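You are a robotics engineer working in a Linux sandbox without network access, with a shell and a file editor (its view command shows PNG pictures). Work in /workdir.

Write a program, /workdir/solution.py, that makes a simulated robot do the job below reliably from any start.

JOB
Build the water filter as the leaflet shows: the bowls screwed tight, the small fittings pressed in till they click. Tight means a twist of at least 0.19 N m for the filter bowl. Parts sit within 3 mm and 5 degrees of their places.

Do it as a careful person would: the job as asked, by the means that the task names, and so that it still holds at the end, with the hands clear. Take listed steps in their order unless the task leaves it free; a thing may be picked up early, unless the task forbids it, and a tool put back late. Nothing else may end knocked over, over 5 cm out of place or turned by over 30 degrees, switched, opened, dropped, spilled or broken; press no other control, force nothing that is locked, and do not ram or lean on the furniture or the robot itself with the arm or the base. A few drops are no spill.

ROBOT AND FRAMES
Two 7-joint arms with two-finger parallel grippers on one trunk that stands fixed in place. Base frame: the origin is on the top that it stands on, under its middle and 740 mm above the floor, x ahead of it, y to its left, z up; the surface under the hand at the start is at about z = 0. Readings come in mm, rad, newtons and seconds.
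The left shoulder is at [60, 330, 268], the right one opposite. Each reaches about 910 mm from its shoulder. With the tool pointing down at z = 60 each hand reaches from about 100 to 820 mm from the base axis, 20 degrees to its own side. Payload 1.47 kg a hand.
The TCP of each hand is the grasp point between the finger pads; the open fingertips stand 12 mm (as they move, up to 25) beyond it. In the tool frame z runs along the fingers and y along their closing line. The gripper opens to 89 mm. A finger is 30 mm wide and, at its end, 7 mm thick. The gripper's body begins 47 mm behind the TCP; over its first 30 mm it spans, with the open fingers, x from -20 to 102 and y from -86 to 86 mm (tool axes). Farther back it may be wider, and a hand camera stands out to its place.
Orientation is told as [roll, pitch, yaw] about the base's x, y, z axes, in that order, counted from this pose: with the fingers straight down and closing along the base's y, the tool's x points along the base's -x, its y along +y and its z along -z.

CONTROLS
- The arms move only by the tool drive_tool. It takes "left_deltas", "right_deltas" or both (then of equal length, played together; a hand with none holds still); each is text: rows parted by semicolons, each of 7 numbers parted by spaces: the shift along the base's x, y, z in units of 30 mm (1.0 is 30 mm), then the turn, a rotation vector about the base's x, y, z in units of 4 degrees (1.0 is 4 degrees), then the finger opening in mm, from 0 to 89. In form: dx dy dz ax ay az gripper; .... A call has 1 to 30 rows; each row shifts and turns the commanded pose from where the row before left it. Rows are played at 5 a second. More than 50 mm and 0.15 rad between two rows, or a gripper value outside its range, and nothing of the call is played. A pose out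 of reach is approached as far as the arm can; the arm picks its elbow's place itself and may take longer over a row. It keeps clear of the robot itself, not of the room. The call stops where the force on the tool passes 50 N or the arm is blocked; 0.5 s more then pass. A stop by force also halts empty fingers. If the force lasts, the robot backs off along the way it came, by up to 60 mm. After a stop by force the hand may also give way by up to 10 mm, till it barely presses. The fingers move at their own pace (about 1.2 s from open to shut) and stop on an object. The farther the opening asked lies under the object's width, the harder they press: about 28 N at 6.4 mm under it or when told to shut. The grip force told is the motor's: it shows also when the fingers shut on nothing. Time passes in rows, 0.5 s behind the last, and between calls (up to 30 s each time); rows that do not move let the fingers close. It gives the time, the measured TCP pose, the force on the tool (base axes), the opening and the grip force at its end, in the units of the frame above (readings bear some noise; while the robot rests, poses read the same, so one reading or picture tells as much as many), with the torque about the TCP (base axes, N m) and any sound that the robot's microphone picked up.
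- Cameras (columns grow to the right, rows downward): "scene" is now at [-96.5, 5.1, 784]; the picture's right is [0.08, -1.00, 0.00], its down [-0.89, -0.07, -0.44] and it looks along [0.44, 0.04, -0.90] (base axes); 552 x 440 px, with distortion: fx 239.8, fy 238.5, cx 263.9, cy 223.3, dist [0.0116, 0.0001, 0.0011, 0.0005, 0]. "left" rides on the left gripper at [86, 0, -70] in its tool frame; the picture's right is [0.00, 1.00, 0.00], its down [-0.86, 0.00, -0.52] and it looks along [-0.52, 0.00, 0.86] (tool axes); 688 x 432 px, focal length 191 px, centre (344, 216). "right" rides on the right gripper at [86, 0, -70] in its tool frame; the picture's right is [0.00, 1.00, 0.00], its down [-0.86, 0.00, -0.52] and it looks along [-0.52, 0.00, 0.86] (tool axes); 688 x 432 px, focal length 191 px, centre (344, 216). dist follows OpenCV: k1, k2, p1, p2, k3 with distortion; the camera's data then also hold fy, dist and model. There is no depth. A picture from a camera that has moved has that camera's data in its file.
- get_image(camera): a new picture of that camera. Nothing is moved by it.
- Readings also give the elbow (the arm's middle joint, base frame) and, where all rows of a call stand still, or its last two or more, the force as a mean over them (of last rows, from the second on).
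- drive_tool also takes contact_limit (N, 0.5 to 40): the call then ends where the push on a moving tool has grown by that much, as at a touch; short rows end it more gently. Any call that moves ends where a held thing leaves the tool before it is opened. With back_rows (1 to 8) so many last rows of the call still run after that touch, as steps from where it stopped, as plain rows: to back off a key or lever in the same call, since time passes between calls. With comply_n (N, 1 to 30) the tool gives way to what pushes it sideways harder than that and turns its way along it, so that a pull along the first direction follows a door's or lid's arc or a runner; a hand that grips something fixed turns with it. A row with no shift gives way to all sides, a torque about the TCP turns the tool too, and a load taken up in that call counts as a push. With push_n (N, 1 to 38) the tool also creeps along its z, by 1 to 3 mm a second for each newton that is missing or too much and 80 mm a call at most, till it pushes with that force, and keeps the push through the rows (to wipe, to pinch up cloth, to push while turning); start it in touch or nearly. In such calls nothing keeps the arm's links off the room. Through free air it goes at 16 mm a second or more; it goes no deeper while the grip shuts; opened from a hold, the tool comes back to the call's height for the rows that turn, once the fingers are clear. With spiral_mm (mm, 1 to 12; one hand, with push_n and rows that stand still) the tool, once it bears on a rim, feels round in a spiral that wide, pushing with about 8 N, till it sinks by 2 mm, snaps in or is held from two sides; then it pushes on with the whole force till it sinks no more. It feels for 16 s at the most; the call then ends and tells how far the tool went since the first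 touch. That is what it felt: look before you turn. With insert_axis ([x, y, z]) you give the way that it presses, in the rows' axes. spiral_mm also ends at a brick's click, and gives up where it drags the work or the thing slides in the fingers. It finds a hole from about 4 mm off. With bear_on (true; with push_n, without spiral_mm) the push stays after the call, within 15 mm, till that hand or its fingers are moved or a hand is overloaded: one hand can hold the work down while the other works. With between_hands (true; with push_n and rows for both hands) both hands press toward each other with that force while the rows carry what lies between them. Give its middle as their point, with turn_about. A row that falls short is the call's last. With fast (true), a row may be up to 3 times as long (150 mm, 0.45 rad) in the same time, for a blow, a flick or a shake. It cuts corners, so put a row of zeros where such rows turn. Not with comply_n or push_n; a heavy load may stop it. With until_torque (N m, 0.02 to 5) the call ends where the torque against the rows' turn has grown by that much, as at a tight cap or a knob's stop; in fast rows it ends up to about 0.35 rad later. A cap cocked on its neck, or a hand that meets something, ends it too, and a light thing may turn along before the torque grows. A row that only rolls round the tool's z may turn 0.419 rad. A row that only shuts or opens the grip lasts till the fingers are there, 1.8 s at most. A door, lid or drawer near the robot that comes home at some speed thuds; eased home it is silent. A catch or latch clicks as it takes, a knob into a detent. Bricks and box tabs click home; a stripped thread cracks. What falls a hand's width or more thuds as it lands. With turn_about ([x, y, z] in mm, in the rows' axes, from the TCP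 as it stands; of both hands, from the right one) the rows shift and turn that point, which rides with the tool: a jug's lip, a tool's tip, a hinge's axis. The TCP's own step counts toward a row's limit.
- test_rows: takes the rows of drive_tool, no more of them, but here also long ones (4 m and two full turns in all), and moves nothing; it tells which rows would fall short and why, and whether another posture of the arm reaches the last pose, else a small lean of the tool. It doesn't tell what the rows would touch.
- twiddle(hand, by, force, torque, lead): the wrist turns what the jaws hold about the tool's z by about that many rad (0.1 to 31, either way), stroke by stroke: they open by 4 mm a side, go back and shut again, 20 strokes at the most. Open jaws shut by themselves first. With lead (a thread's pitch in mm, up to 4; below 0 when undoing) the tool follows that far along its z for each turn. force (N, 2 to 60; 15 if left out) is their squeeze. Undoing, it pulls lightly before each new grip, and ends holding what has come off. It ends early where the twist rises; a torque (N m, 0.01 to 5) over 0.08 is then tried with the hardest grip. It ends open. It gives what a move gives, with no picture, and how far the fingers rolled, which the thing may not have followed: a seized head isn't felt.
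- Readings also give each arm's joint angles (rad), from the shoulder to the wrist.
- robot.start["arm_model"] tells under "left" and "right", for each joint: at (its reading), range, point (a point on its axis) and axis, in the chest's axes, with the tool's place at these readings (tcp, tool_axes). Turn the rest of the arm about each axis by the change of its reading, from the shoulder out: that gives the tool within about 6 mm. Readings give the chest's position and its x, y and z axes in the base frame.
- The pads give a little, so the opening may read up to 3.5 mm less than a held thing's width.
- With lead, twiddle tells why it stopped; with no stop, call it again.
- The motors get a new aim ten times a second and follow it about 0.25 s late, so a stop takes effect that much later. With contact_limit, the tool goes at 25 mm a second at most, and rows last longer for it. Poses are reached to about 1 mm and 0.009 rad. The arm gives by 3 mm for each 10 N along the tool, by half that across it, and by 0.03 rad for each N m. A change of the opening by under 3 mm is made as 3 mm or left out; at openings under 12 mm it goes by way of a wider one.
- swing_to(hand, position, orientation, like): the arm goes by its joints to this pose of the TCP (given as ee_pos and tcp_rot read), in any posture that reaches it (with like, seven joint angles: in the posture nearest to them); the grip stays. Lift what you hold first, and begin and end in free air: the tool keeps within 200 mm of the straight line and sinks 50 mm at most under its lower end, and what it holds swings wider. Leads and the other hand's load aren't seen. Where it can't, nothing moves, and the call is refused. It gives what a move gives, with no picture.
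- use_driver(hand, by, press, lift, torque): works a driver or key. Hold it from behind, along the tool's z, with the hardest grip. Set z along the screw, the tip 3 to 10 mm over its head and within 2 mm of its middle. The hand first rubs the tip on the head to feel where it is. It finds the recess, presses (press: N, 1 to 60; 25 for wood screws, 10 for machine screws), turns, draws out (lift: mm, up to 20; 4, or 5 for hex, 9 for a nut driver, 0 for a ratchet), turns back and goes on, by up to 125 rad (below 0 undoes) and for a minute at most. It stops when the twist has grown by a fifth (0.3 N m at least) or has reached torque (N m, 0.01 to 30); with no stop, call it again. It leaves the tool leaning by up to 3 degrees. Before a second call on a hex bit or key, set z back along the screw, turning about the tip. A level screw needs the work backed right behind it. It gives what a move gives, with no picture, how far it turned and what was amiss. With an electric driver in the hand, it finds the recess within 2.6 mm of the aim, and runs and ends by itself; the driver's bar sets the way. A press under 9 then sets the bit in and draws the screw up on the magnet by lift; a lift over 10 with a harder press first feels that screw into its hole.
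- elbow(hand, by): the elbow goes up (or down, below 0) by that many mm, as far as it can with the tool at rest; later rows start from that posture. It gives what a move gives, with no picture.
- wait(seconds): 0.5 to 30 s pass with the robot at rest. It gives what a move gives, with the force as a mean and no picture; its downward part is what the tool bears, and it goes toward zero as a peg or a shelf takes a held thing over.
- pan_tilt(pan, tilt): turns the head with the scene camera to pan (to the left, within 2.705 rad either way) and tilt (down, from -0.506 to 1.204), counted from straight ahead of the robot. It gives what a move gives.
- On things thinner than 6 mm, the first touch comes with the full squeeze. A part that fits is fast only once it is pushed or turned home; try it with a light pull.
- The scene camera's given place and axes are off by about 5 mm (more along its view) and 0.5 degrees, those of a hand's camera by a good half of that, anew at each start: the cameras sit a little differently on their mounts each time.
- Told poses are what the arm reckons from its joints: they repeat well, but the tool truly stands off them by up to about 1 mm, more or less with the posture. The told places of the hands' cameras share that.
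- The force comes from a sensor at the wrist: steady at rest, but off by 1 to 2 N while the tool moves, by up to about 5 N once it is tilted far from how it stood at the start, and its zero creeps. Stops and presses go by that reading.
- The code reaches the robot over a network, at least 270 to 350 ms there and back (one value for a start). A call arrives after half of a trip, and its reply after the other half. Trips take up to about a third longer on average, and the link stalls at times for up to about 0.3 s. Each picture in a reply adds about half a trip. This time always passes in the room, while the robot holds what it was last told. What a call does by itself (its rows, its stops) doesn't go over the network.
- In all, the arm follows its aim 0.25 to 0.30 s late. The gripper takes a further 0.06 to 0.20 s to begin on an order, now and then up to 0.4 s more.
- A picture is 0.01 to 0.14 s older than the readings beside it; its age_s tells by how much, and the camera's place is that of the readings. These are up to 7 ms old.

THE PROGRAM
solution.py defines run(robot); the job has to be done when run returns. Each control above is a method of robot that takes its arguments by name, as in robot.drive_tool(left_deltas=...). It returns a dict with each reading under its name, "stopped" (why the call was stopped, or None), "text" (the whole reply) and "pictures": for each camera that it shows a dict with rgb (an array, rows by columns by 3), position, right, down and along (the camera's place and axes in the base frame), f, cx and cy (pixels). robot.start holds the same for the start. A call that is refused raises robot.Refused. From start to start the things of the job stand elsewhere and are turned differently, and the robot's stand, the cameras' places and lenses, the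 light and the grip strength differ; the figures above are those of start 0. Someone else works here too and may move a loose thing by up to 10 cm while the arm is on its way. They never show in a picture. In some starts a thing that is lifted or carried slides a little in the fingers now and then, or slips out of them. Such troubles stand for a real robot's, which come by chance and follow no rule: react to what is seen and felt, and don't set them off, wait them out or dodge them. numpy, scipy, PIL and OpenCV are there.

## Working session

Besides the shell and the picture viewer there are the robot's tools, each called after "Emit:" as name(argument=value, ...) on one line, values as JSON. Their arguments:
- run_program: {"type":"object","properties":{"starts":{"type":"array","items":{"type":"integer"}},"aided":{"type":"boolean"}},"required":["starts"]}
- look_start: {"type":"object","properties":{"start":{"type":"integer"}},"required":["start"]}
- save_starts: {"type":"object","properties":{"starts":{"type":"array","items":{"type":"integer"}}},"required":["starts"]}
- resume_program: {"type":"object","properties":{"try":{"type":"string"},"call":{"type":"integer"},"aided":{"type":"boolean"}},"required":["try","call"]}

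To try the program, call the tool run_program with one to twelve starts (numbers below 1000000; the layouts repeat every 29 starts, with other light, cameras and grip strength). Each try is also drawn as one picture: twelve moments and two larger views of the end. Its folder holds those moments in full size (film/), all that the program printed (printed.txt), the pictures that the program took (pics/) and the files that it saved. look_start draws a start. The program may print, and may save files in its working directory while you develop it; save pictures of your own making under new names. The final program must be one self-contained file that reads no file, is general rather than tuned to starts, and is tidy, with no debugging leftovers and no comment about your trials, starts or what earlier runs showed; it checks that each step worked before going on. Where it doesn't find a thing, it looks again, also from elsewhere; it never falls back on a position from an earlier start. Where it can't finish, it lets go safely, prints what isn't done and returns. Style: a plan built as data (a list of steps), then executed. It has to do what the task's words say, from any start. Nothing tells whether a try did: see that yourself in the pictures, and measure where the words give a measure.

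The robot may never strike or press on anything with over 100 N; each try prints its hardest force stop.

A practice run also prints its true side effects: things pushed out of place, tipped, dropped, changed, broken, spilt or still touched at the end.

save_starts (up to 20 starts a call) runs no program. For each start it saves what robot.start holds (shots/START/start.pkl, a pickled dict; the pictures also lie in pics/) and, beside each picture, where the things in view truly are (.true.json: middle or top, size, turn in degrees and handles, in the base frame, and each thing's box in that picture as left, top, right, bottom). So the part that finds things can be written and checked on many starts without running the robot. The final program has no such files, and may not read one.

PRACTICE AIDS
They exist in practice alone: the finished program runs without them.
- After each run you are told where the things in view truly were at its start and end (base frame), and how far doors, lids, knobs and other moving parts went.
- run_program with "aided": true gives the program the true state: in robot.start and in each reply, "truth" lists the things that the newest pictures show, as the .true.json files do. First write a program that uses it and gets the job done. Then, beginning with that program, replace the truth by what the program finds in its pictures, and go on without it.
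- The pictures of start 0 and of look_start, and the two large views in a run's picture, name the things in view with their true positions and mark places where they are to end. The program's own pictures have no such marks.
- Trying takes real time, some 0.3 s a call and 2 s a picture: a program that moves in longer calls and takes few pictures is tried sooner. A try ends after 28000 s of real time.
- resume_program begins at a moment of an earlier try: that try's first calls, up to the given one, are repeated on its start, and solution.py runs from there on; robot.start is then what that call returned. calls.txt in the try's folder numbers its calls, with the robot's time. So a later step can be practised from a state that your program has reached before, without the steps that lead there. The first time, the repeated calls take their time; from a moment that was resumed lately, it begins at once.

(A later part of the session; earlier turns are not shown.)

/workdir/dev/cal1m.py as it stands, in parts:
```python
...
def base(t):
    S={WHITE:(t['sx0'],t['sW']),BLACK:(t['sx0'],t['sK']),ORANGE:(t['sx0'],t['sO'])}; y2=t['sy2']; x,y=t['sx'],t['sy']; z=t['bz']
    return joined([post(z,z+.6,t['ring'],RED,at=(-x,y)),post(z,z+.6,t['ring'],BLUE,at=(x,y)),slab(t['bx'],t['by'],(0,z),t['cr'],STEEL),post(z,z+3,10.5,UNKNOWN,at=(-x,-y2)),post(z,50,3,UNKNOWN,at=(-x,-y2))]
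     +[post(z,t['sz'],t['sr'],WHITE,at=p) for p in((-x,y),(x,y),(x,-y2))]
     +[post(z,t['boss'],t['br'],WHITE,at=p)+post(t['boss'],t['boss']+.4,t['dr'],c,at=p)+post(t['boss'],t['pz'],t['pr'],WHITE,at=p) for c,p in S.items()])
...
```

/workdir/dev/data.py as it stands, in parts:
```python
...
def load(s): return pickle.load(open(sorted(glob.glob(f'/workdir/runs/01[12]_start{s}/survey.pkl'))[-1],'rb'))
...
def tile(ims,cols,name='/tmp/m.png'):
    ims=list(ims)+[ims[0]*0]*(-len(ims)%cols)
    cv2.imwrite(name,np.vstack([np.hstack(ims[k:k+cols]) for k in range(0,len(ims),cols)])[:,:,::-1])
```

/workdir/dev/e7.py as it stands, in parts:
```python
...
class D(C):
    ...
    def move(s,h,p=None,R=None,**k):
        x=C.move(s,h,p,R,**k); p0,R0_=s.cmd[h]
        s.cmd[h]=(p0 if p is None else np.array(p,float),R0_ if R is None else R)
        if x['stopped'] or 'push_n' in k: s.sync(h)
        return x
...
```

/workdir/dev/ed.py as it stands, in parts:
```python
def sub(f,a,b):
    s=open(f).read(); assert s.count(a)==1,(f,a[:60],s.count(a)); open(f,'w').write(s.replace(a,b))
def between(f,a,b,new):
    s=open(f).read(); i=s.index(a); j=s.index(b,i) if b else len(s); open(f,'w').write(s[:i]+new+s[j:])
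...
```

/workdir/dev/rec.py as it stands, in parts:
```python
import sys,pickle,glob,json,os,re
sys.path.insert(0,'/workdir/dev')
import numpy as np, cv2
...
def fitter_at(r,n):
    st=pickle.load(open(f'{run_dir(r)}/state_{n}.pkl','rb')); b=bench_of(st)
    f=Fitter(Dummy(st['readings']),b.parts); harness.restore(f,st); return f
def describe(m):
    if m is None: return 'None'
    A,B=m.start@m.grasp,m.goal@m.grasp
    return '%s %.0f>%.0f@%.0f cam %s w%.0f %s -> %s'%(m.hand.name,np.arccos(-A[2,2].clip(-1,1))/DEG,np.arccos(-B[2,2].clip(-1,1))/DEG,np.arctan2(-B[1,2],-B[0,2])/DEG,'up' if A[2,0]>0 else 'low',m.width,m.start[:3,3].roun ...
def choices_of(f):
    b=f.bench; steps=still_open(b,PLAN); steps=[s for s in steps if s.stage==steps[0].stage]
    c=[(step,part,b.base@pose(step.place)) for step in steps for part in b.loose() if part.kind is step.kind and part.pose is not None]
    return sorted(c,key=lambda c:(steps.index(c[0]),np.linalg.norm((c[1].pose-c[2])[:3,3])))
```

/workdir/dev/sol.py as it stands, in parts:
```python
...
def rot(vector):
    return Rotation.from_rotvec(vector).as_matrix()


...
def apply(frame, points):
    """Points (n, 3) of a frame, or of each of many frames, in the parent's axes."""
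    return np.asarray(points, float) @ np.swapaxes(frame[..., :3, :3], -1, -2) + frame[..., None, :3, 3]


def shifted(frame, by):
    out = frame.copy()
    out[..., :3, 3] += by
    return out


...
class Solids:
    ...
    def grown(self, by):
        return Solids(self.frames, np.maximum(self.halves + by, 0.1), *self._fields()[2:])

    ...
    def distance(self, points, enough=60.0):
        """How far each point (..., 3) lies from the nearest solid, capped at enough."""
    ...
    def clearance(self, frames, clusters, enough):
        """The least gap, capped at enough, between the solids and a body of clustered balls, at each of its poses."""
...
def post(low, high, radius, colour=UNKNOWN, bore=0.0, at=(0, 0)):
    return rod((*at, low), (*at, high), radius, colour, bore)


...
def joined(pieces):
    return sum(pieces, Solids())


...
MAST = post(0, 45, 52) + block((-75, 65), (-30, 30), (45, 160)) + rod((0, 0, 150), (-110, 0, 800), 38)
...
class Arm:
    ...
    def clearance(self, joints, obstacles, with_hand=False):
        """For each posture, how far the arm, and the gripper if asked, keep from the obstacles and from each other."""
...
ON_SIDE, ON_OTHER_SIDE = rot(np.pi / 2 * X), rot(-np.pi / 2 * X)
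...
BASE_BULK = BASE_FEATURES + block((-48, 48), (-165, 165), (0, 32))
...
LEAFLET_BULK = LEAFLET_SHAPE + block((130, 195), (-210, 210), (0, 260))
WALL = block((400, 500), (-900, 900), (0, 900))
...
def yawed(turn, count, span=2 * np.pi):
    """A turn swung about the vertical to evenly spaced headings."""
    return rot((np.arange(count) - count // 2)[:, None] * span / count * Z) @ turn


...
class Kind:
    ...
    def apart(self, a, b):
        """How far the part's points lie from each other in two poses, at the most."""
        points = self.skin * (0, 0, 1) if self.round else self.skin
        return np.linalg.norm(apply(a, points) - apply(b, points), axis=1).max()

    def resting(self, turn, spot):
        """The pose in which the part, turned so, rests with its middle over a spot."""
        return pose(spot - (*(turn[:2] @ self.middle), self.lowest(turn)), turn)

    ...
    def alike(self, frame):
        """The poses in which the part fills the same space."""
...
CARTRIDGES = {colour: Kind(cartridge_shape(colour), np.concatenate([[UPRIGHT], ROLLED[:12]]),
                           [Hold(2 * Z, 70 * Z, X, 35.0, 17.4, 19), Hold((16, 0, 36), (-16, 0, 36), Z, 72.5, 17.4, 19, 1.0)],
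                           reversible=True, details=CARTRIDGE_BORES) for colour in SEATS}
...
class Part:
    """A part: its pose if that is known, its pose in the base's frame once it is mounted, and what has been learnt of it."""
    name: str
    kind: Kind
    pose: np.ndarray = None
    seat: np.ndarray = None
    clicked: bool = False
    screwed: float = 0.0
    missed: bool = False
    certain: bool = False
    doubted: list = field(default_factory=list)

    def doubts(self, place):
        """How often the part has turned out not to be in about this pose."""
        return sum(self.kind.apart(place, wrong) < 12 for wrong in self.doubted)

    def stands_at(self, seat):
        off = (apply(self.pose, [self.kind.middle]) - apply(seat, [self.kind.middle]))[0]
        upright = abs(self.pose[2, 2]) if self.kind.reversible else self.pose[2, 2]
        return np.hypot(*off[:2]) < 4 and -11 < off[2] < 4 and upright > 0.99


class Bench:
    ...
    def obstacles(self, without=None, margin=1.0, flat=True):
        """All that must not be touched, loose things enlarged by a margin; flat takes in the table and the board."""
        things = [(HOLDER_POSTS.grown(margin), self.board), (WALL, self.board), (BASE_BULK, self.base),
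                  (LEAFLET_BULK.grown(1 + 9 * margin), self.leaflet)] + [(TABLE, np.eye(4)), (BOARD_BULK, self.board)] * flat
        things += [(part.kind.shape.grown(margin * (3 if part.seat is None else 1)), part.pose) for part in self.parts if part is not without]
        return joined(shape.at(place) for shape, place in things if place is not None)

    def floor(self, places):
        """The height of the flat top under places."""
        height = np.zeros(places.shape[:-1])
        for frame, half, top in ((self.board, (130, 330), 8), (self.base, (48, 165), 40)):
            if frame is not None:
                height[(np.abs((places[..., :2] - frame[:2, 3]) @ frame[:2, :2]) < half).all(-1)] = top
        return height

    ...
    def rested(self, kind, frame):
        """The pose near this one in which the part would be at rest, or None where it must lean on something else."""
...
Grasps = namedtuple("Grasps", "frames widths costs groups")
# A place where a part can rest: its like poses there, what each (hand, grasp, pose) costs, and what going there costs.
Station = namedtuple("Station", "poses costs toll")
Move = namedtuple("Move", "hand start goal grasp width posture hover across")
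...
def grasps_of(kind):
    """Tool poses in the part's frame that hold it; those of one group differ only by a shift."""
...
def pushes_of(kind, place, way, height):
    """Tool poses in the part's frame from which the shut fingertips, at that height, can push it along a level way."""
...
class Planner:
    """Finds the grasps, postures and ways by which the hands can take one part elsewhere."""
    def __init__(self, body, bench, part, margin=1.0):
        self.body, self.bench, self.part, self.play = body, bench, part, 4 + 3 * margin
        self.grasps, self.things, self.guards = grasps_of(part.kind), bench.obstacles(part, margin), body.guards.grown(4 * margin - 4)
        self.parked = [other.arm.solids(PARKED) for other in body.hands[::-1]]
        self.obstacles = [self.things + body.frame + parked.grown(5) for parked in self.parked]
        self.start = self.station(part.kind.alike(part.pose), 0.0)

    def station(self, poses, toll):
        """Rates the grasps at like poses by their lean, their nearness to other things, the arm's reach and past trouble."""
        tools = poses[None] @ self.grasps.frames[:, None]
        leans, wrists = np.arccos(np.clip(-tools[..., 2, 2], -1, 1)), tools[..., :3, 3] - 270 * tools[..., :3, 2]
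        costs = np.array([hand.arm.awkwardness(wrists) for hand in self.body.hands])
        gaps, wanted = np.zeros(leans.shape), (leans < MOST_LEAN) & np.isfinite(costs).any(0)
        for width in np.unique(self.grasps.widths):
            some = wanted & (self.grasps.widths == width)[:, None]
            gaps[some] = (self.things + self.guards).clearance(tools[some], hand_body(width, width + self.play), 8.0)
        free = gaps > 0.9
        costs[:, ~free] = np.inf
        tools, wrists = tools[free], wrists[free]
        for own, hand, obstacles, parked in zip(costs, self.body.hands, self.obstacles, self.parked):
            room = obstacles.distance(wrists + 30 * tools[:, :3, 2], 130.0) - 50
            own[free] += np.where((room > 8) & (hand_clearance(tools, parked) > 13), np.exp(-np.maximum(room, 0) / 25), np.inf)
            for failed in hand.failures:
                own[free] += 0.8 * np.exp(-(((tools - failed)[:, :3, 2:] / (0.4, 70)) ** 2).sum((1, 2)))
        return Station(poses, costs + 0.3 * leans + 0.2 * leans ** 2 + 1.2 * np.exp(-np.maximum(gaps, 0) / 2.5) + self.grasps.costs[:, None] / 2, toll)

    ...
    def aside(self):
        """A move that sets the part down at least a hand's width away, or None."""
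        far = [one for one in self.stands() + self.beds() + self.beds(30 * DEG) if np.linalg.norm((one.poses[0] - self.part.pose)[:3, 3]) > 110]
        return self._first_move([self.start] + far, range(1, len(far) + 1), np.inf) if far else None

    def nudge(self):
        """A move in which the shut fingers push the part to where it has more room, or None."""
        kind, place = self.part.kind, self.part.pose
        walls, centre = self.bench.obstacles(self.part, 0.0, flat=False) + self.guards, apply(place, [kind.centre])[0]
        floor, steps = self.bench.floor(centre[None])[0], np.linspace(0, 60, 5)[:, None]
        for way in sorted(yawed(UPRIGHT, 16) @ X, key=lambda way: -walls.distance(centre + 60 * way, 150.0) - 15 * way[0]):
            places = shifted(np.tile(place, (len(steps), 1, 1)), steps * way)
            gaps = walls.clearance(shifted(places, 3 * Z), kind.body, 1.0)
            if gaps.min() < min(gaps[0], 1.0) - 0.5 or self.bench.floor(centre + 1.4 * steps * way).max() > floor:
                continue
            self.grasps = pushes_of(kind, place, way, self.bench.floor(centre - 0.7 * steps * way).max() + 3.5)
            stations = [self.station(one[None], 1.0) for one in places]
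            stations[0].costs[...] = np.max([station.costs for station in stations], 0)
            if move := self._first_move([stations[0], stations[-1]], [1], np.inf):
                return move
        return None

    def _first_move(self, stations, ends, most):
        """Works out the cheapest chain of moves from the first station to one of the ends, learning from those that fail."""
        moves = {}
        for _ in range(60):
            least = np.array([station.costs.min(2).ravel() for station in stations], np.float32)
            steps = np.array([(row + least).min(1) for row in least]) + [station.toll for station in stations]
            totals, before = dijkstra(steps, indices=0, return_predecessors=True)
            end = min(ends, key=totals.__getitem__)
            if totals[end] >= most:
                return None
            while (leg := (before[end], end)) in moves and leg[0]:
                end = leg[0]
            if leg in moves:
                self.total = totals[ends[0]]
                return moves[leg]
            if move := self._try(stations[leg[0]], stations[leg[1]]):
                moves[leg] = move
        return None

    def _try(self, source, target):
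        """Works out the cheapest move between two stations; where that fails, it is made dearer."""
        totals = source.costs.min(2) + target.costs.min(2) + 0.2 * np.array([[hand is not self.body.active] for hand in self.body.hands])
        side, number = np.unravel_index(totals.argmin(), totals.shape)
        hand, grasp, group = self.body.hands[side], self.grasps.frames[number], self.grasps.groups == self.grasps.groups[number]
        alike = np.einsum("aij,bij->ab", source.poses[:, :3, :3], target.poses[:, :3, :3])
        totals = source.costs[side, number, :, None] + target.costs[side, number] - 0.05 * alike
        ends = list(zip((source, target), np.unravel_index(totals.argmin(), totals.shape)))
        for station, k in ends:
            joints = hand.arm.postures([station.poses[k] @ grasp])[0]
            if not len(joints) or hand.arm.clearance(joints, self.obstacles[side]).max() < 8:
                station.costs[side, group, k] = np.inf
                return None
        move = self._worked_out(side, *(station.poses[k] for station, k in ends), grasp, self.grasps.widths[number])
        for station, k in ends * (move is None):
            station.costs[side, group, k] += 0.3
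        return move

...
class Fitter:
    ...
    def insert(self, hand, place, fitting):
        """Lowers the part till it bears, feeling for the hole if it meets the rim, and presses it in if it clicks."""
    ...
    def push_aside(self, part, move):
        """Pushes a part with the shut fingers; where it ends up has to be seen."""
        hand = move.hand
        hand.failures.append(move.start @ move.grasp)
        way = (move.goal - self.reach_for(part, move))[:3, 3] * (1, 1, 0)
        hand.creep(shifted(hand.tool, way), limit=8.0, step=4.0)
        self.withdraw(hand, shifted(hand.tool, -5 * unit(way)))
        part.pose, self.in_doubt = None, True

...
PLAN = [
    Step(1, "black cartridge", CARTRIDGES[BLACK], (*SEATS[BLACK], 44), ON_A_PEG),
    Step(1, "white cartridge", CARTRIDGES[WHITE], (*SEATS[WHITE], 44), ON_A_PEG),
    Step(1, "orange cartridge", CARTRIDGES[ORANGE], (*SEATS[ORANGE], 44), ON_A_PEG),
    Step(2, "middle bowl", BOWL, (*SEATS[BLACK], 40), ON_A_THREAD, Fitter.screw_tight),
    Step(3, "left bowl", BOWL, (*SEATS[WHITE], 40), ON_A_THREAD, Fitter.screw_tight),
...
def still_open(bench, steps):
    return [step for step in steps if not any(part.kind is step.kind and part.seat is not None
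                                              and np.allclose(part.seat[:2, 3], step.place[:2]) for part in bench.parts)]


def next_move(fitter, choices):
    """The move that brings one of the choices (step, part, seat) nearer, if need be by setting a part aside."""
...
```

```bash
cd /workdir; cat dev/ed.py; cat dev/build.sh; cat > dev/mkcorner.py <<'E'
# random resting places of a dropped part -> /workdir/dev/corner.pkl
import sys; sys.path.insert(0,'/workdir/dev')
from rec import *
rng=np.random.default_rng(1)
files=[f for f in sorted(glob.glob('/workdir/runs/02[134]_*/state_*.pkl')) if not f.endswith('state_0.pkl')]
out=[]
while len(out)<240:
    fn=files[rng.integers(len(files))]; r,n=fn.split('/')[-2],int(fn.split('_')[-1][:-4])
    f=fitter_at(r,n); b=f.bench
    if b.base is None or f.in_doubt or not still_open(b,PLAN) or any(p.pose is None for p in b.parts): continue
    ch=choices_of(f)
    if not ch: continue
    step,part,seat=ch[0]; kind=part.kind
    if not kind.round and rng.random()<0.6: continue
    walls=b.obstacles(part,0.0,flat=False)+joined(post(0,250,63,at=h.arm.foot[:2]) for h in f.body.hands)+MAST.grown(-3)
    def at(xy,yaw):
        turn=rot(yaw*Z)@ON_SIDE; P=kind.resting(turn,np.r_[xy,0]); return shifted(P,b.floor(apply(P,kind.skin)[apply(P,kind.skin)[:,2]<1][:,:2]).max()*Z)
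    def gap(P): return walls.distance(apply(P,kind.skin)).min()
    xy=apply(part.pose,[kind.middle])[0][:2]; xy=xy+(seat[:2,3]-xy)*rng.random()*(rng.random()<.5)+rng.normal(size=2)*25; yaw=rng.random()*2*np.pi
    if gap(at(xy,yaw))<1: continue
    way=np.array([np.cos(yaw),np.sin(yaw)]); hit=False
    for _ in range(int(rng.exponential(170 if kind.round else 90)/3)):
        if gap(at(xy+3*way,yaw))<0.5: hit=True; break
        if at(xy+3*way,yaw)[2,3]>at(xy,yaw)[2,3]+1 and rng.random()<.7: break
        xy=xy+3*way
    if hit and rng.random()<.7:
        for _ in range(25):
            dy=rng.normal()*.15; nxy=xy+np.array([np.cos(yaw),np.sin(yaw)])*2
            if gap(at(nxy,yaw+dy))>0.3: xy,yaw=nxy,yaw+dy
    if xy[0]<b.base[0,3]-320 or abs(xy[1]-b.base[1,3])>590: continue
    P=at(xy,yaw); R=b.rested(kind,P); P=P if R is None else R
    if gap(P)<0 or (gap(P)>15 and xy[0]>100 and rng.random()<.9): continue
    names={'col':joined(post(0,250,63,at=h.arm.foot[:2]) for h in f.body.hands),'mast':MAST,'base':BASE_BULK.at(b.base),'leaf':LEAFLET_BULK.at(b.leaflet),'wall':WALL.at(b.board)}
    near=[k for k,s in names.items() if s.distance(apply(P,kind.skin)).min()<15]
    out.append((r,n,b.parts.index(part),P,near or (['part'] if gap(P)<15 else ['free'])))
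pickle.dump(out,open('/workdir/dev/corner.pkl','wb'))
from collections import Counter
print(Counter(tuple(o[4]) for o in out))
E
cat > dev/corner.py <<'E'
# corner.py shard nshards [ids...] : plans for the cases of corner.pkl
import sys,time; sys.path.insert(0,'/workdir/dev')
from rec import *
np.set_printoptions(precision=0,suppress=True,linewidth=160)
cases_=pickle.load(open('/workdir/dev/corner.pkl','rb'))
ids=[int(a) for a in sys.argv[3:]] or range(len(cases_))
for i in list(ids)[int(sys.argv[1])::int(sys.argv[2])]:
    r,n,k,P,near=cases_[i]; f=fitter_at(r,n); b=f.bench; part=b.parts[k]; part.pose=P; t=time.time(); log=[]; res='LONG'
    for h in f.body.hands: h.failures=[]
    for turn in range(7):
        ch=[c for c in choices_of(f) if c[1] is part]
        try: step,p,m=next_move(f,ch)
        except Trouble: res='FAIL'; break
        log.append(('' if p is part else 'other:')+('move' if m.width else 'push%s'%(m.goal-m.start)[:2,3]))
        if p is part and m.width: res='ok'; break
        R=b.rested(p.kind,m.goal); p.pose=m.goal if R is None else R
    print(i,res,part.name.split()[-1],near,apply(P,[part.kind.middle])[0],'ax',(P[:3,2]*10).round(),'base',b.base[:2,3],log,'%.0fs'%(time.time()-t),flush=True)
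E
time OMP_NUM_THREADS=1 python3 dev/mkcorner.py
```

```text
def sub(f,a,b):
    s=open(f).read(); assert s.count(a)==1,(f,a[:60],s.count(a)); open(f,'w').write(s.replace(a,b))
def between(f,a,b,new):
    s=open(f).read(); i=s.index(a); j=s.index(b,i) if b else len(s); open(f,'w').write(s[:i]+new+s[j:])
A,B,C,D,E,F,G,H,I=['/workdir/src/'+n+'.py' for n in 'a_geom b_robot c_parts d_vision e_motion f_bench g_plan h_work i_job'.split()]
#!/bin/bash
cd /workdir; cat src/[a-z]_*.py > dev/sol.py
Counter({('part',): 83, ('base',): 68, ('free',): 29, ('leaf',): 28, ('col',): 20, ('wall',): 8, ('mast',): 4})
real	0m20.803s
user	0m20.251s
sys	0m0.484s
```

```bash
cd /workdir; (OMP_NUM_THREADS=1 timeout 570 python3 dev/corner.py 0 2 > /tmp/c0.txt 2>&1 &  OMP_NUM_THREADS=1 timeout 570 python3 dev/corner.py 1 2 > /tmp/c1.txt 2>&1; wait); cat /tmp/c0.txt /tmp/c1.txt | wc -l; cat /tmp/c0.txt /tmp/c1.txt | grep -v "\['move'\]" | sort -n | cut -c1-220
```

```text
132
0 FAIL stopper ['col'] [ 94. 264.   9.] ax [9. 4. 0.] base [246.  36.] [] 8s
8 FAIL cartridge ['col'] [ 140. -309.   17.] ax [-2. 10.  0.] base [245.  85.] [] 20s
10 ok knob ['base'] [312. -41.  21.] ax [-2. 10.  0.] base [248.  37.] ['push[42. 42.]', 'move'] 7s
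13 FAIL bowl ['col'] [ 129. -272.   28.] ax [-6.  8. -0.] base [246.  33.] [] 7s
21 FAIL cartridge ['wall'] [ 690. -439.   17.] ax [ -1. -10.   0.] base [246.  35.] [] 41s
23 ok knob ['base'] [307. -47.  21.] ax [-10.  -1.   0.] base [247.  35.] ['push[42. 42.]', 'move'] 8s
31 FAIL cartridge ['mast'] [-34. -58.  17.] ax [ 9. -4.  0.] base [246. 134.] [] 28s
34 FAIL stopper ['wall'] [697. 303.   9.] ax [ -3. -10.   0.] base [247.  35.] [] 21s
40 FAIL bowl ['col'] [ 139. -248.   32.] ax [-10.   1.  -1.] base [247.  35.] [] 48s
41 FAIL bowl ['wall'] [ 677. -298.   28.] ax [  0. -10.  -0.] base [246.  34.] [] 32s
55 ok bowl ['base'] [322. 153.  36.] ax [-0. 10. -0.] base [244.  35.] ['push[60.  0.]', 'move'] 10s
58 FAIL bowl ['col'] [ 158. -408.   28.] ax [-10.   2.  -0.] base [245.  34.] [] 91s
75 ok cartridge ['part'] [ 234. -290.   25.] ax [ 9. -4.  0.] base [197.  35.] ['other:move', 'move'] 4s
86 ok elbow ['part'] [365.  21.  16.] ax [10. -2.  0.] base [245. 136.] ['other:move', 'other:move', 'move'] 174s
89 LONG bowl ['leaf'] [ 457. -114.   28.] ax [ -0. -10.   0.] base [246.  34.] ['push[ 0. 60.]', 'push[  0. -60.]', 'push[ 0. 60.]', 'push[  0. -60.]', 'push[ 0. 60.]', 'push[  0. -60.]', 'push[ 0. 60.]'] 61s
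96 ok knob ['part'] [372.  41.  21.] ax [ 8. -5.  0.] base [246. 136.] ['push[  0. -60.]', 'move'] 15s
97 ok cartridge ['base'] [ 286. -129.   25.] ax [ 9. -3.  0.] base [197. -11.] ['other:move', 'move'] 14s
99 ok knob ['leaf'] [464.  73.  13.] ax [  1. -10.   0.] base [248.  37.] ['push[  0. -60.]', 'push[  0. -60.]', 'other:move', 'push[  0. -60.]', 'move'] 49s
105 ok cartridge ['part'] [ 277. -224.   25.] ax [-10.  -1.   0.] base [247.  35.] ['other:move', 'move'] 17s
110 ok knob ['base'] [307. -66.  21.] ax [-10.  -2.   0.] base [247.  34.] ['push[ 42. -42.]', 'move'] 12s
111 FAIL bowl ['wall'] [609. 337.  28.] ax [ 5. -9. -0.] base [197.  38.] [] 89s
112 ok cartridge ['part'] [ 350. -334.   25.] ax [ 1. 10.  0.] base [197. -11.] ['other:move', 'move'] 5s
115 ok knob ['base'] [310.  14.  21.] ax [-3. 10.  0.] base [246.  86.] ['push[42. 42.]', 'move'] 10s
125 ok bowl ['base'] [323.  50.  36.] ax [ 0. 10. -0.] base [246.  33.] ['push[60.  0.]', 'move'] 11s
127 FAIL cartridge ['col'] [  72. -249.   17.] ax [-10.   1.   0.] base [246. 134.] [] 31s
```

```bash
cd /workdir; python3 - <<'E'
import sys; sys.path.insert(0,'dev')
from ed import *
between(G,'    def nudge(self):','    def _first_move(self','''    def nudge(self):
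        """A move in which the shut fingers push the part to where it is easier to grip or has more room, or None."""
        kind, place, bench = self.part.kind, self.part.pose, self.bench
        walls, centre = bench.obstacles(self.part, 0.0, flat=False) + self.body.frame.grown(-4), apply(place, [kind.centre])[0]
        steps, rated = np.linspace(0, 90, 7)[:, None], []
        for way in yawed(rot(np.arctan2(place[1, 2], place[0, 2]) * Z), 16) @ X:
            places, pushes = shifted(np.tile(place, (len(steps), 1, 1)), steps * way), None
            gaps = walls.clearance(shifted(places, 3 * Z), kind.body, 1.0)
            climbs = bench.floor(centre + 1.4 * steps * way) > max(bench.floor(centre), apply(place, kind.skin)[:, 2].min() + 2)
            for k in range(np.argmax(np.r_[climbs | (gaps < min(gaps[0], 1.0) - 0.5), True])):
                pushes = pushes or pushes_of(kind, place, way, bench.floor(centre - 0.7 * steps * way).max() + 3.5)
                end = self.station(places[k:k + 1], 1.0, pushes)
                costs = np.maximum(costs, end.costs) if k else end.costs
                if not np.isfinite(costs).any():
                    break
                if k in (2, 4, 6):
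                    effort = min(self.station(kind.alike(places[k]), 0.0).costs.min(), 5) + costs.min() / 4 + k / 20
                    effort += 2 * sum(kind.apart(places[k], before) < 25 for before in self.part.cornered)
                    rated.append((effort - walls.distance(centre + steps[k] * way, 100.0) / 50, Station(place[None], costs, 0.0, pushes), end))
        for _, *stations in sorted(rated, key=lambda entry: entry[0]):
            if move := self._first_move(stations, [1], np.inf):
                return move
        return None

''')
sub(G,'''# A place where a part can rest: its like poses there, what each (hand, grasp, pose) costs, and what going there costs.
Station = namedtuple("Station", "poses costs toll")''','''# A place where a part can rest: its like poses there, what each (hand, grasp, pose) costs, and what going there costs.
Station = namedtuple("Station", "poses costs toll grasps")''')
sub(G,'''        self.grasps, self.things, self.guards = grasps_of(part.kind), bench.obstacles(part, margin), body.guards.grown(4 * margin - 4)''','''        self.things, self.guards = bench.obstacles(part, margin), body.guards.grown(4 * margin - 4)''')
sub(G,'''    def station(self, poses, toll):''','''    def station(self, poses, toll, grasps=None):''')
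sub(G,'''        tools = poses[None] @ self.grasps.frames[:, None]
''','''        grasps = grasps or grasps_of(self.part.kind)
        tools = poses[None] @ grasps.frames[:, None]
''')
sub(G,'''        for width in np.unique(self.grasps.widths):
            some = wanted & (self.grasps.widths == width)[:, None]''','''        for width in np.unique(grasps.widths):
            some = wanted & (grasps.widths == width)[:, None]''')
sub(G,'''        return Station(poses, costs + 0.3 * leans + 0.2 * leans ** 2 + 1.2 * np.exp(-np.maximum(gaps, 0) / 2.5) + self.grasps.costs[:, None] / 2, toll)''',
'''        costs += 0.3 * leans + 0.2 * leans ** 2 + 1.2 * np.exp(-np.maximum(gaps, 0) / 2.5) + grasps.costs[:, None] / 2
        return Station(poses, costs, toll, grasps)''')
sub(G,'''        hand, grasp, group = self.body.hands[side], self.grasps.frames[number], self.grasps.groups == self.grasps.groups[number]
''','''        hand, grasps = self.body.hands[side], source.grasps
        grasp, group = grasps.frames[number], grasps.groups == grasps.groups[number]
''')
sub(G,"grasp, self.grasps.widths[number])","grasp, grasps.widths[number])")
sub(F,"    doubted: list = field(default_factory=list)\n","    doubted: list = field(default_factory=list)\n    cornered: list = field(default_factory=list)\n")
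sub(H,"        hand.failures.append(move.start @ move.grasp)\n        way =","        hand.failures.append(move.start @ move.grasp)\n        part.cornered.append(move.start)\n        way =")
sub(C,"Z, 72.5, 17.4, 19, 1.0)","Z, 72.5, 17.4, 10, 1.0)")
sub('/workdir/dev/corner.py',"        R=b.rested","        p.cornered+=[m.start]*(not m.width)\n        R=b.rested")
E
bash dev/build.sh; IDS="0 8 13 21 31 34 40 41 58 89 99 111 127 10"; (OMP_NUM_THREADS=1 timeout 570 python3 dev/corner.py 0 2 $IDS > /tmp/c0.txt 2>&1 &  OMP_NUM_THREADS=1 timeout 570 python3 dev/corner.py 1 2 $IDS > /tmp/c1.txt 2>&1; wait); cat /tmp/c0.txt /tmp/c1.txt | sort -n | cut -c1-250
```

```text
0 FAIL stopper ['col'] [ 94. 264.   9.] ax [9. 4. 0.] base [246.  36.] [] 14s
8 FAIL cartridge ['col'] [ 140. -309.   17.] ax [-2. 10.  0.] base [245.  85.] [] 63s
10 ok knob ['base'] [312. -41.  21.] ax [-2. 10.  0.] base [248.  37.] ['push[47. 77.]', 'move'] 15s
13 FAIL bowl ['col'] [ 129. -272.   28.] ax [-6.  8. -0.] base [246.  33.] [] 72s
21 FAIL cartridge ['wall'] [ 690. -439.   17.] ax [ -1. -10.   0.] base [246.  35.] [] 82s
31 FAIL cartridge ['mast'] [-34. -58.  17.] ax [ 9. -4.  0.] base [246. 134.] [] 125s
34 FAIL stopper ['wall'] [697. 303.   9.] ax [ -3. -10.   0.] base [247.  35.] [] 35s
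40 FAIL bowl ['col'] [ 139. -248.   32.] ax [-10.   1.  -1.] base [247.  35.] [] 150s
41 FAIL bowl ['wall'] [ 677. -298.   28.] ax [  0. -10.  -0.] base [246.  34.] [] 101s
89 ok bowl ['leaf'] [ 457. -114.   28.] ax [ -0. -10.   0.] base [246.  34.] ['push[ -1. -30.]', 'move'] 21s
111 FAIL bowl ['wall'] [609. 337.  28.] ax [ 5. -9. -0.] base [197.  38.] [] 124s
```

```bash
cd /workdir; cat > dev/cdiag.py <<'E'
import sys,time; sys.path.insert(0,'/workdir/dev')
from rec import *
from collections import Counter
np.set_printoptions(precision=1,suppress=True,linewidth=160)
cases_=pickle.load(open('/workdir/dev/corner.pkl','rb'))
for i in map(int,sys.argv[1:]):
    r,n,k,P,near=cases_[i]; f=fitter_at(r,n); bench=f.bench; part=bench.parts[k]; part.pose=P
    for h in f.body.hands: h.failures=[]
    self=Planner(f.body,bench,part,0.0); kind=part.kind; place=P
    print('==',i,part.name,apply(P,[kind.middle])[0],P[:3,2],'start finite',np.isfinite(self.start.costs).sum((1,2)),'base',bench.base[:2,3])
    W=Counter(); orig=self._try
    def tr(*a):
        self.why='posture'; m=orig(*a); W[self.why]+=1; return m
    self._try=tr
    print('aside',describe(self.aside()),dict(W))
    walls, centre = bench.obstacles(self.part, 0.0, flat=False) + self.body.frame.grown(-4), apply(place, [kind.centre])[0]
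    steps=np.linspace(0,90,7)[:,None]
    for way in yawed(rot(np.arctan2(place[1, 2], place[0, 2]) * Z), 16) @ X:
        places = shifted(np.tile(place, (len(steps), 1, 1)), steps * way)
        gaps = walls.clearance(shifted(places, 3 * Z), kind.body, 1.0)
        climbs = bench.floor(centre + 1.4 * steps * way) > max(bench.floor(centre), apply(place, kind.skin)[:, 2].min() + 2)
        m=np.argmax(np.r_[climbs | (gaps < min(gaps[0], 1.0) - 0.5), True])
        if m<2: continue
        pushes=pushes_of(kind, place, way, bench.floor(centre - 0.7 * steps * way).max() + 3.5)
        S=[self.station(places[k:k+1],1.0,pushes) for k in range(m)]
        C=np.maximum.accumulate([s.costs for s in S]); N=np.isfinite(C).sum((2,3)).tolist()
        W.clear(); mv=None
        if m>2 and sum(N[2]): mv=self._first_move([Station(place[None],C[2].copy(),0.0,pushes),S[2]],[1],np.inf)
        print(way[:2],m,N,describe(mv),dict(W))
E
OMP_NUM_THREADS=1 python3 dev/cdiag.py 0 8 13 > /tmp/d0.txt & OMP_NUM_THREADS=1 python3 dev/cdiag.py 40 41 34 31 > /tmp/d1.txt; wait; cat /tmp/d0.txt /tmp/d1.txt
```

```text
== 0 flush stopper [ 93.6 264.5   8.9] [0.9 0.4 0. ] start finite [0 0] base [246.4  36. ]
aside None {}
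[-0.9 -0.4] 7 [[0, 0], [0, 0], [0, 0], [0, 0], [0, 0], [0, 0], [0, 0]] None {}
[-0.7 -0.7] 7 [[0, 0], [0, 0], [0, 0], [0, 0], [0, 0], [0, 0], [0, 0]] None {}
[-0.4 -0.9] 7 [[0, 0], [0, 0], [0, 0], [0, 0], [0, 0], [0, 0], [0, 0]] None {}
[ 0. -1.] 7 [[0, 0], [0, 0], [0, 0], [0, 0], [0, 0], [0, 0], [0, 0]] None {}
[ 0.4 -0.9] 7 [[0, 0], [0, 0], [0, 0], [0, 0], [0, 0], [0, 0], [0, 0]] None {}
[ 0.7 -0.7] 6 [[0, 0], [0, 0], [0, 0], [0, 0], [0, 0], [0, 0]] None {}
[ 0.9 -0.4] 5 [[0, 0], [0, 0], [0, 0], [0, 0], [0, 0]] None {}
[1. 0.] 4 [[0, 0], [0, 0], [0, 0], [0, 0]] None {}
[0.9 0.4] 5 [[0, 0], [0, 0], [0, 0], [0, 0], [0, 0]] None {}
== 8 orange cartridge [ 139.6 -309.    17.4] [-0.2  1.   0. ] start finite [953 953] base [245.1  84.9]
aside None {'vertical': 51, 'posture': 9}
[ 0.2 -1. ] 7 [[10, 10], [9, 9], [7, 7], [1, 1], [1, 1], [1, 1], [1, 1]] None {'vertical': 60}
[ 0.6 -0.8] 7 [[0, 0], [0, 0], [0, 0], [0, 0], [0, 0], [0, 0], [0, 0]] None {}
[ 0.9 -0.5] 7 [[0, 0], [0, 0], [0, 0], [0, 0], [0, 0], [0, 0], [0, 0]] None {}
[ 1.  -0.2] 7 [[0, 0], [0, 0], [0, 0], [0, 0], [0, 0], [0, 0], [0, 0]] None {}
[1.  0.2] 7 [[0, 0], [0, 0], [0, 0], [0, 0], [0, 0], [0, 0], [0, 0]] None {}
[0.8 0.6] 6 [[0, 0], [0, 0], [0, 0], [0, 0], [0, 0], [0, 0]] None {}
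[0.5 0.9] 4 [[0, 0], [0, 0], [0, 0], [0, 0]] None {}
[0.2 1. ] 7 [[0, 0], [0, 0], [0, 0], [0, 0], [0, 0], [0, 0], [0, 0]] None {}
[-0.2  1. ] 7 [[3, 10], [3, 9], [3, 7], [1, 2], [1, 1], [1, 1], [1, 1]] None {'vertical': 60}
== 13 bowl [ 129.3 -271.6   27.9] [-0.6  0.8 -0. ] start finite [0 0] base [246.4  33.2]
aside None {}
[ 0.6 -0.8] 7 [[14, 14], [8, 8], [8, 8], [4, 4], [4, 4], [2, 2], [2, 2]] None {'carry': 58, 'posture': 2}
[ 0.9 -0.5] 7 [[5, 5], [3, 3], [3, 3], [0, 0], [0, 0], [0, 0], [0, 0]] None {'vertical': 60}
[ 1.  -0.1] 3 [[0, 0], [0, 0], [0, 0]] None {}
[1.  0.3] 3 [[0, 0], [0, 0], [0, 0]] None {}
[0.8 0.6] 3 [[0, 0], [0, 0], [0, 0]] None {}
[0.5 0.9] 5 [[0, 0], [0, 0], [0, 0], [0, 0], [0, 0]] None {}
[0.1 1. ] 7 [[0, 0], [0, 0], [0, 0], [0, 0], [0, 0], [0, 0], [0, 0]] None {}
[-0.3  1. ] 7 [[4, 9], [3, 4], [1, 2], [1, 1], [1, 1], [1, 1], [1, 1]] None {'vertical': 60}
[-0.6  0.8] 2 [[9, 20], [7, 14]] None {}
== 40 bowl [ 138.8 -247.5   32.1] [-1.   0.1 -0.1] start finite [285 319] base [246.6  35. ]
aside None {'carry': 60}
[ 1.  -0.1] 2 [[4, 4], [4, 4]] None {}
[1.  0.3] 2 [[0, 0], [0, 0]] None {}
[0.8 0.6] 3 [[0, 0], [0, 0], [0, 0]] None {}
[0.5 0.9] 5 [[0, 0], [0, 0], [0, 0], [0, 0], [0, 0]] None {}
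[0.1 1. ] 7 [[0, 0], [0, 0], [0, 0], [0, 0], [0, 0], [0, 0], [0, 0]] None {}
[-0.3  1. ] 7 [[4, 9], [4, 6], [4, 6], [4, 6], [4, 5], [4, 5], [4, 5]] None {'carry': 59, 'posture': 1}
[-0.6  0.8] 7 [[0, 2], [0, 0], [0, 0], [0, 0], [0, 0], [0, 0], [0, 0]] None {}
[-0.9  0.5] 7 [[27, 40], [25, 37], [22, 27], [19, 23], [16, 20], [15, 17], [10, 10]] None {'carry': 59, 'posture': 1}
[ 0.9 -0.5] 3 [[12, 12], [10, 10], [6, 6]] None {'carry': 43, 'vertical': 13, 'posture': 4}
== 41 bowl [ 676.7 -297.9   27.9] [ 0. -1. -0.] start finite [0 0] base [245.8  34.5]
aside None {}
[-0.  1.] 7 [[0, 10], [0, 10], [0, 10], [0, 10], [0, 10], [0, 10], [0, 10]] None {'carry': 60}
[-0.4  0.9] 7 [[0, 0], [0, 0], [0, 0], [0, 0], [0, 0], [0, 0], [0, 0]] None {}
[-0.7  0.7] 7 [[0, 0], [0, 0], [0, 0], [0, 0], [0, 0], [0, 0], [0, 0]] None {}
[-0.9  0.4] 7 [[0, 0], [0, 0], [0, 0], [0, 0], [0, 0], [0, 0], [0, 0]] None {}
[-1. -0.] 7 [[0, 0], [0, 0], [0, 0], [0, 0], [0, 0], [0, 0], [0, 0]] None {}
[-0.9 -0.4] 7 [[0, 0], [0, 0], [0, 0], [0, 0], [0, 0], [0, 0], [0, 0]] None {}
[-0.7 -0.7] 7 [[0, 0], [0, 0], [0, 0], [0, 0], [0, 0], [0, 0], [0, 0]] None {}
[-0.4 -0.9] 7 [[0, 0], [0, 0], [0, 0], [0, 0], [0, 0], [0, 0], [0, 0]] None {}
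[ 0. -1.] 7 [[4, 5], [4, 5], [1, 5], [1, 5], [0, 5], [0, 5], [0, 5]] None {'carry': 59, 'posture': 1}
== 34 flush stopper [696.7 303.1   8.9] [-0.3 -1.   0. ] start finite [0 0] base [246.6  35. ]
aside None {}
[-0.1  1. ] 7 [[1, 1], [1, 1], [1, 0], [1, 0], [1, 0], [1, 0], [1, 0]] None {'carry': 60}
[-0.5  0.9] 7 [[0, 0], [0, 0], [0, 0], [0, 0], [0, 0], [0, 0], [0, 0]] None {}
[-0.8  0.6] 7 [[0, 0], [0, 0], [0, 0], [0, 0], [0, 0], [0, 0], [0, 0]] None {}
[-1.   0.3] 7 [[0, 0], [0, 0], [0, 0], [0, 0], [0, 0], [0, 0], [0, 0]] None {}
[-1.  -0.1] 7 [[0, 0], [0, 0], [0, 0], [0, 0], [0, 0], [0, 0], [0, 0]] None {}
[-0.9 -0.5] 7 [[0, 0], [0, 0], [0, 0], [0, 0], [0, 0], [0, 0], [0, 0]] None {}
[-0.6 -0.8] 7 [[0, 0], [0, 0], [0, 0], [0, 0], [0, 0], [0, 0], [0, 0]] None {}
[-0.3 -1. ] 6 [[0, 0], [0, 0], [0, 0], [0, 0], [0, 0], [0, 0]] None {}
[ 0.1 -1. ] 2 [[6, 0], [4, 0]] None {}
== 31 orange cartridge [-33.7 -58.4  17.4] [ 0.9 -0.4  0. ] start finite [2023 2023] base [246.  134.4]
aside None {'posture': 21, 'vertical': 35, 'carry': 4}
[-0.9  0.4] 7 [[25, 25], [19, 19], [18, 18], [13, 13], [5, 5], [5, 5], [5, 5]] None {'posture': 13, 'carry': 44, 'vertical': 3}
[-1.   0.1] 7 [[11, 11], [7, 6], [7, 4], [5, 2], [4, 2], [4, 2], [4, 2]] None {'posture': 2, 'vertical': 24, 'carry': 34}
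[-0.9 -0.3] 7 [[0, 0], [0, 0], [0, 0], [0, 0], [0, 0], [0, 0], [0, 0]] None {}
[-0.8 -0.7] 7 [[0, 0], [0, 0], [0, 0], [0, 0], [0, 0], [0, 0], [0, 0]] None {}
[-0.4 -0.9] 7 [[0, 0], [0, 0], [0, 0], [0, 0], [0, 0], [0, 0], [0, 0]] None {}
[-0.1 -1. ] 7 [[0, 0], [0, 0], [0, 0], [0, 0], [0, 0], [0, 0], [0, 0]] None {}
[ 0.3 -0.9] 7 [[0, 0], [0, 0], [0, 0], [0, 0], [0, 0], [0, 0], [0, 0]] None {}
[ 0.7 -0.8] 7 [[3, 3], [3, 3], [2, 2], [1, 1], [1, 1], [1, 1], [1, 1]] None {'vertical': 60}
[ 0.9 -0.4] 7 [[13, 13], [11, 11], [8, 7], [8, 7], [7, 6], [5, 5], [5, 5]] None {'carry': 47, 'posture': 5, 'vertical': 8}
```

```bash
cd /workdir; sed -n '/^class Evidence/,$p' src/d_vision.py
```

```text
class Evidence:
    """How much each cell of the space over the table looks like a colour, over several views."""

    CORNER, CELL, COUNT = np.array([-60.0, -720.0, 0.0]), np.array([3.0, 3.0, 4.0]), np.array([260, 480, 48])

    def __init__(self, views):
        self.views, self.open = views, []
        for view in views:
            grid = np.stack(np.meshgrid(*map(np.arange, view.size)), -1)
            self.open.append((view.rays(grid)[..., 2] < -0.2) & ~view.cover(view.robot, 3))

    def explain(self, solids):
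        """Leaves aside the pixels of things that are known."""
        self.open = [mask & ~view.cover(solids) for view, mask in zip(self.views, self.open)]

    def grid(self, colour, levels):
        """The evidence (x, y, level), from 0 to 255."""
        out = np.zeros(self.COUNT, np.uint8)
        pairs = [np.dstack([view.map_of(colour) * mask * 255, mask * 255]).astype(np.uint8) for view, mask in zip(self.views, self.open)]
        for level in levels:
            total = np.zeros((*self.COUNT[:2], 2), np.uint16)
            for view, pair in zip(self.views, pairs):
                lens = np.array([[view.f, 0, view.centre[0]], [0, view.f, view.centre[1]], [0, 0, 1]]) @ view.frame[:3, :3].T
                plane = np.column_stack([self.CELL * Y, self.CELL * X, self.CORNER + level * self.CELL * Z - view.eye])
                total += cv2.warpPerspective(pair, lens @ plane, self.COUNT[1::-1].tolist(), flags=cv2.INTER_LINEAR | cv2.WARP_INVERSE_MAP)
            out[..., level] = total[..., 0] * np.float32(255) / (total[..., 1] + np.float32(90))
        return out

    def guesses(self, pattern, turns, lifts, floors, extra=(), count=5):
        """The poses in which a pattern agrees best with the evidence.

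        It is tried in each turn, its origin that lift over the floors (x, y) that are not NaN, and in the extra poses.
        """
        points = np.vstack([group[1] for group in pattern.groups])
        tops = [(points @ turn[2]).max() + lift + np.nanmax(floors) for turn, lift in zip(turns, lifts)]
        top = max(tops + [apply(one, points)[:, 2].max() for one in extra])
        levels = range(min(int(top / self.CELL[2]) + 2, self.COUNT[2]))
        grids = {colour: self.grid(colour, levels) for colour in {group[0] for group in pattern.groups}}
        found, main = [], grids[pattern.groups[0][0]]
        peak = main.max(2) * np.isfinite(floors)
        x, y = np.nonzero((peak >= min(0.3 * 255, 0.6 * peak.max())) & np.isfinite(floors))
        for turn, lift in zip(turns, lifts):
            rise = floors[x, y] + lift + turn[2] @ pattern.anchor
            cells = np.column_stack([x, y, np.clip(np.round(rise / self.CELL[2]), 0, self.COUNT[2] - 1)]).astype(int)
            level = main[tuple(cells.T)]
            likely = np.argsort(level)[-15000:]
            likely = likely[level[likely] >= 0.3 * level.max()]
            for height in np.unique(rise[likely]):
                some = cells[likely[rise[likely] == height]]
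                values = self._scores(pattern, grids, some, turn)
                for k in np.argsort(-values)[:60:5]:
                    place = np.r_[self.CORNER[:2] + some[k, :2] * self.CELL[:2], height]
                    found.append((values[k], place - turn @ pattern.anchor, turn))
        picked, ends = [], np.array([pattern.anchor, points.mean(0), np.zeros(3)])
        apart = min(0.22 * np.ptp(points, axis=0).max(), 30)
        for value, place, turn in sorted(found, key=lambda entry: -entry[0]):
            if len(picked) == count or value < 0.03:
                break
            if all(np.linalg.norm(place + ends @ turn.T - apply(other, ends), axis=1).max() > apart for other in picked):
                picked.append(pose(place, turn))
        cells = [np.round((apply(one, [pattern.anchor]) - self.CORNER) / self.CELL).astype(int) for one in extra]
        values = np.array([self._scores(pattern, grids, cell, one[:3, :3])[0] for cell, one in zip(cells, extra)])
        return [extra[k] for k in np.argsort(-values)[:4] if values[k] > 0.03] + picked

    def _scores(self, pattern, grids, cells, turn):
        total, strides = 0, np.array([self.COUNT[1] * self.COUNT[2], self.COUNT[2], 1])
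        for colour, points, weight in pattern.groups:
            steps = np.round((points - pattern.anchor) @ turn.T / self.CELL).astype(int)
            steps[:, 2] = np.clip(steps[:, 2], -cells[:, 2].min(), self.COUNT[2] - 1 - cells[:, 2].max())
            total = total + weight * grids[colour].take((cells @ strides)[:, None] + steps @ strides, mode="clip").mean(1)
        return total / 255
```

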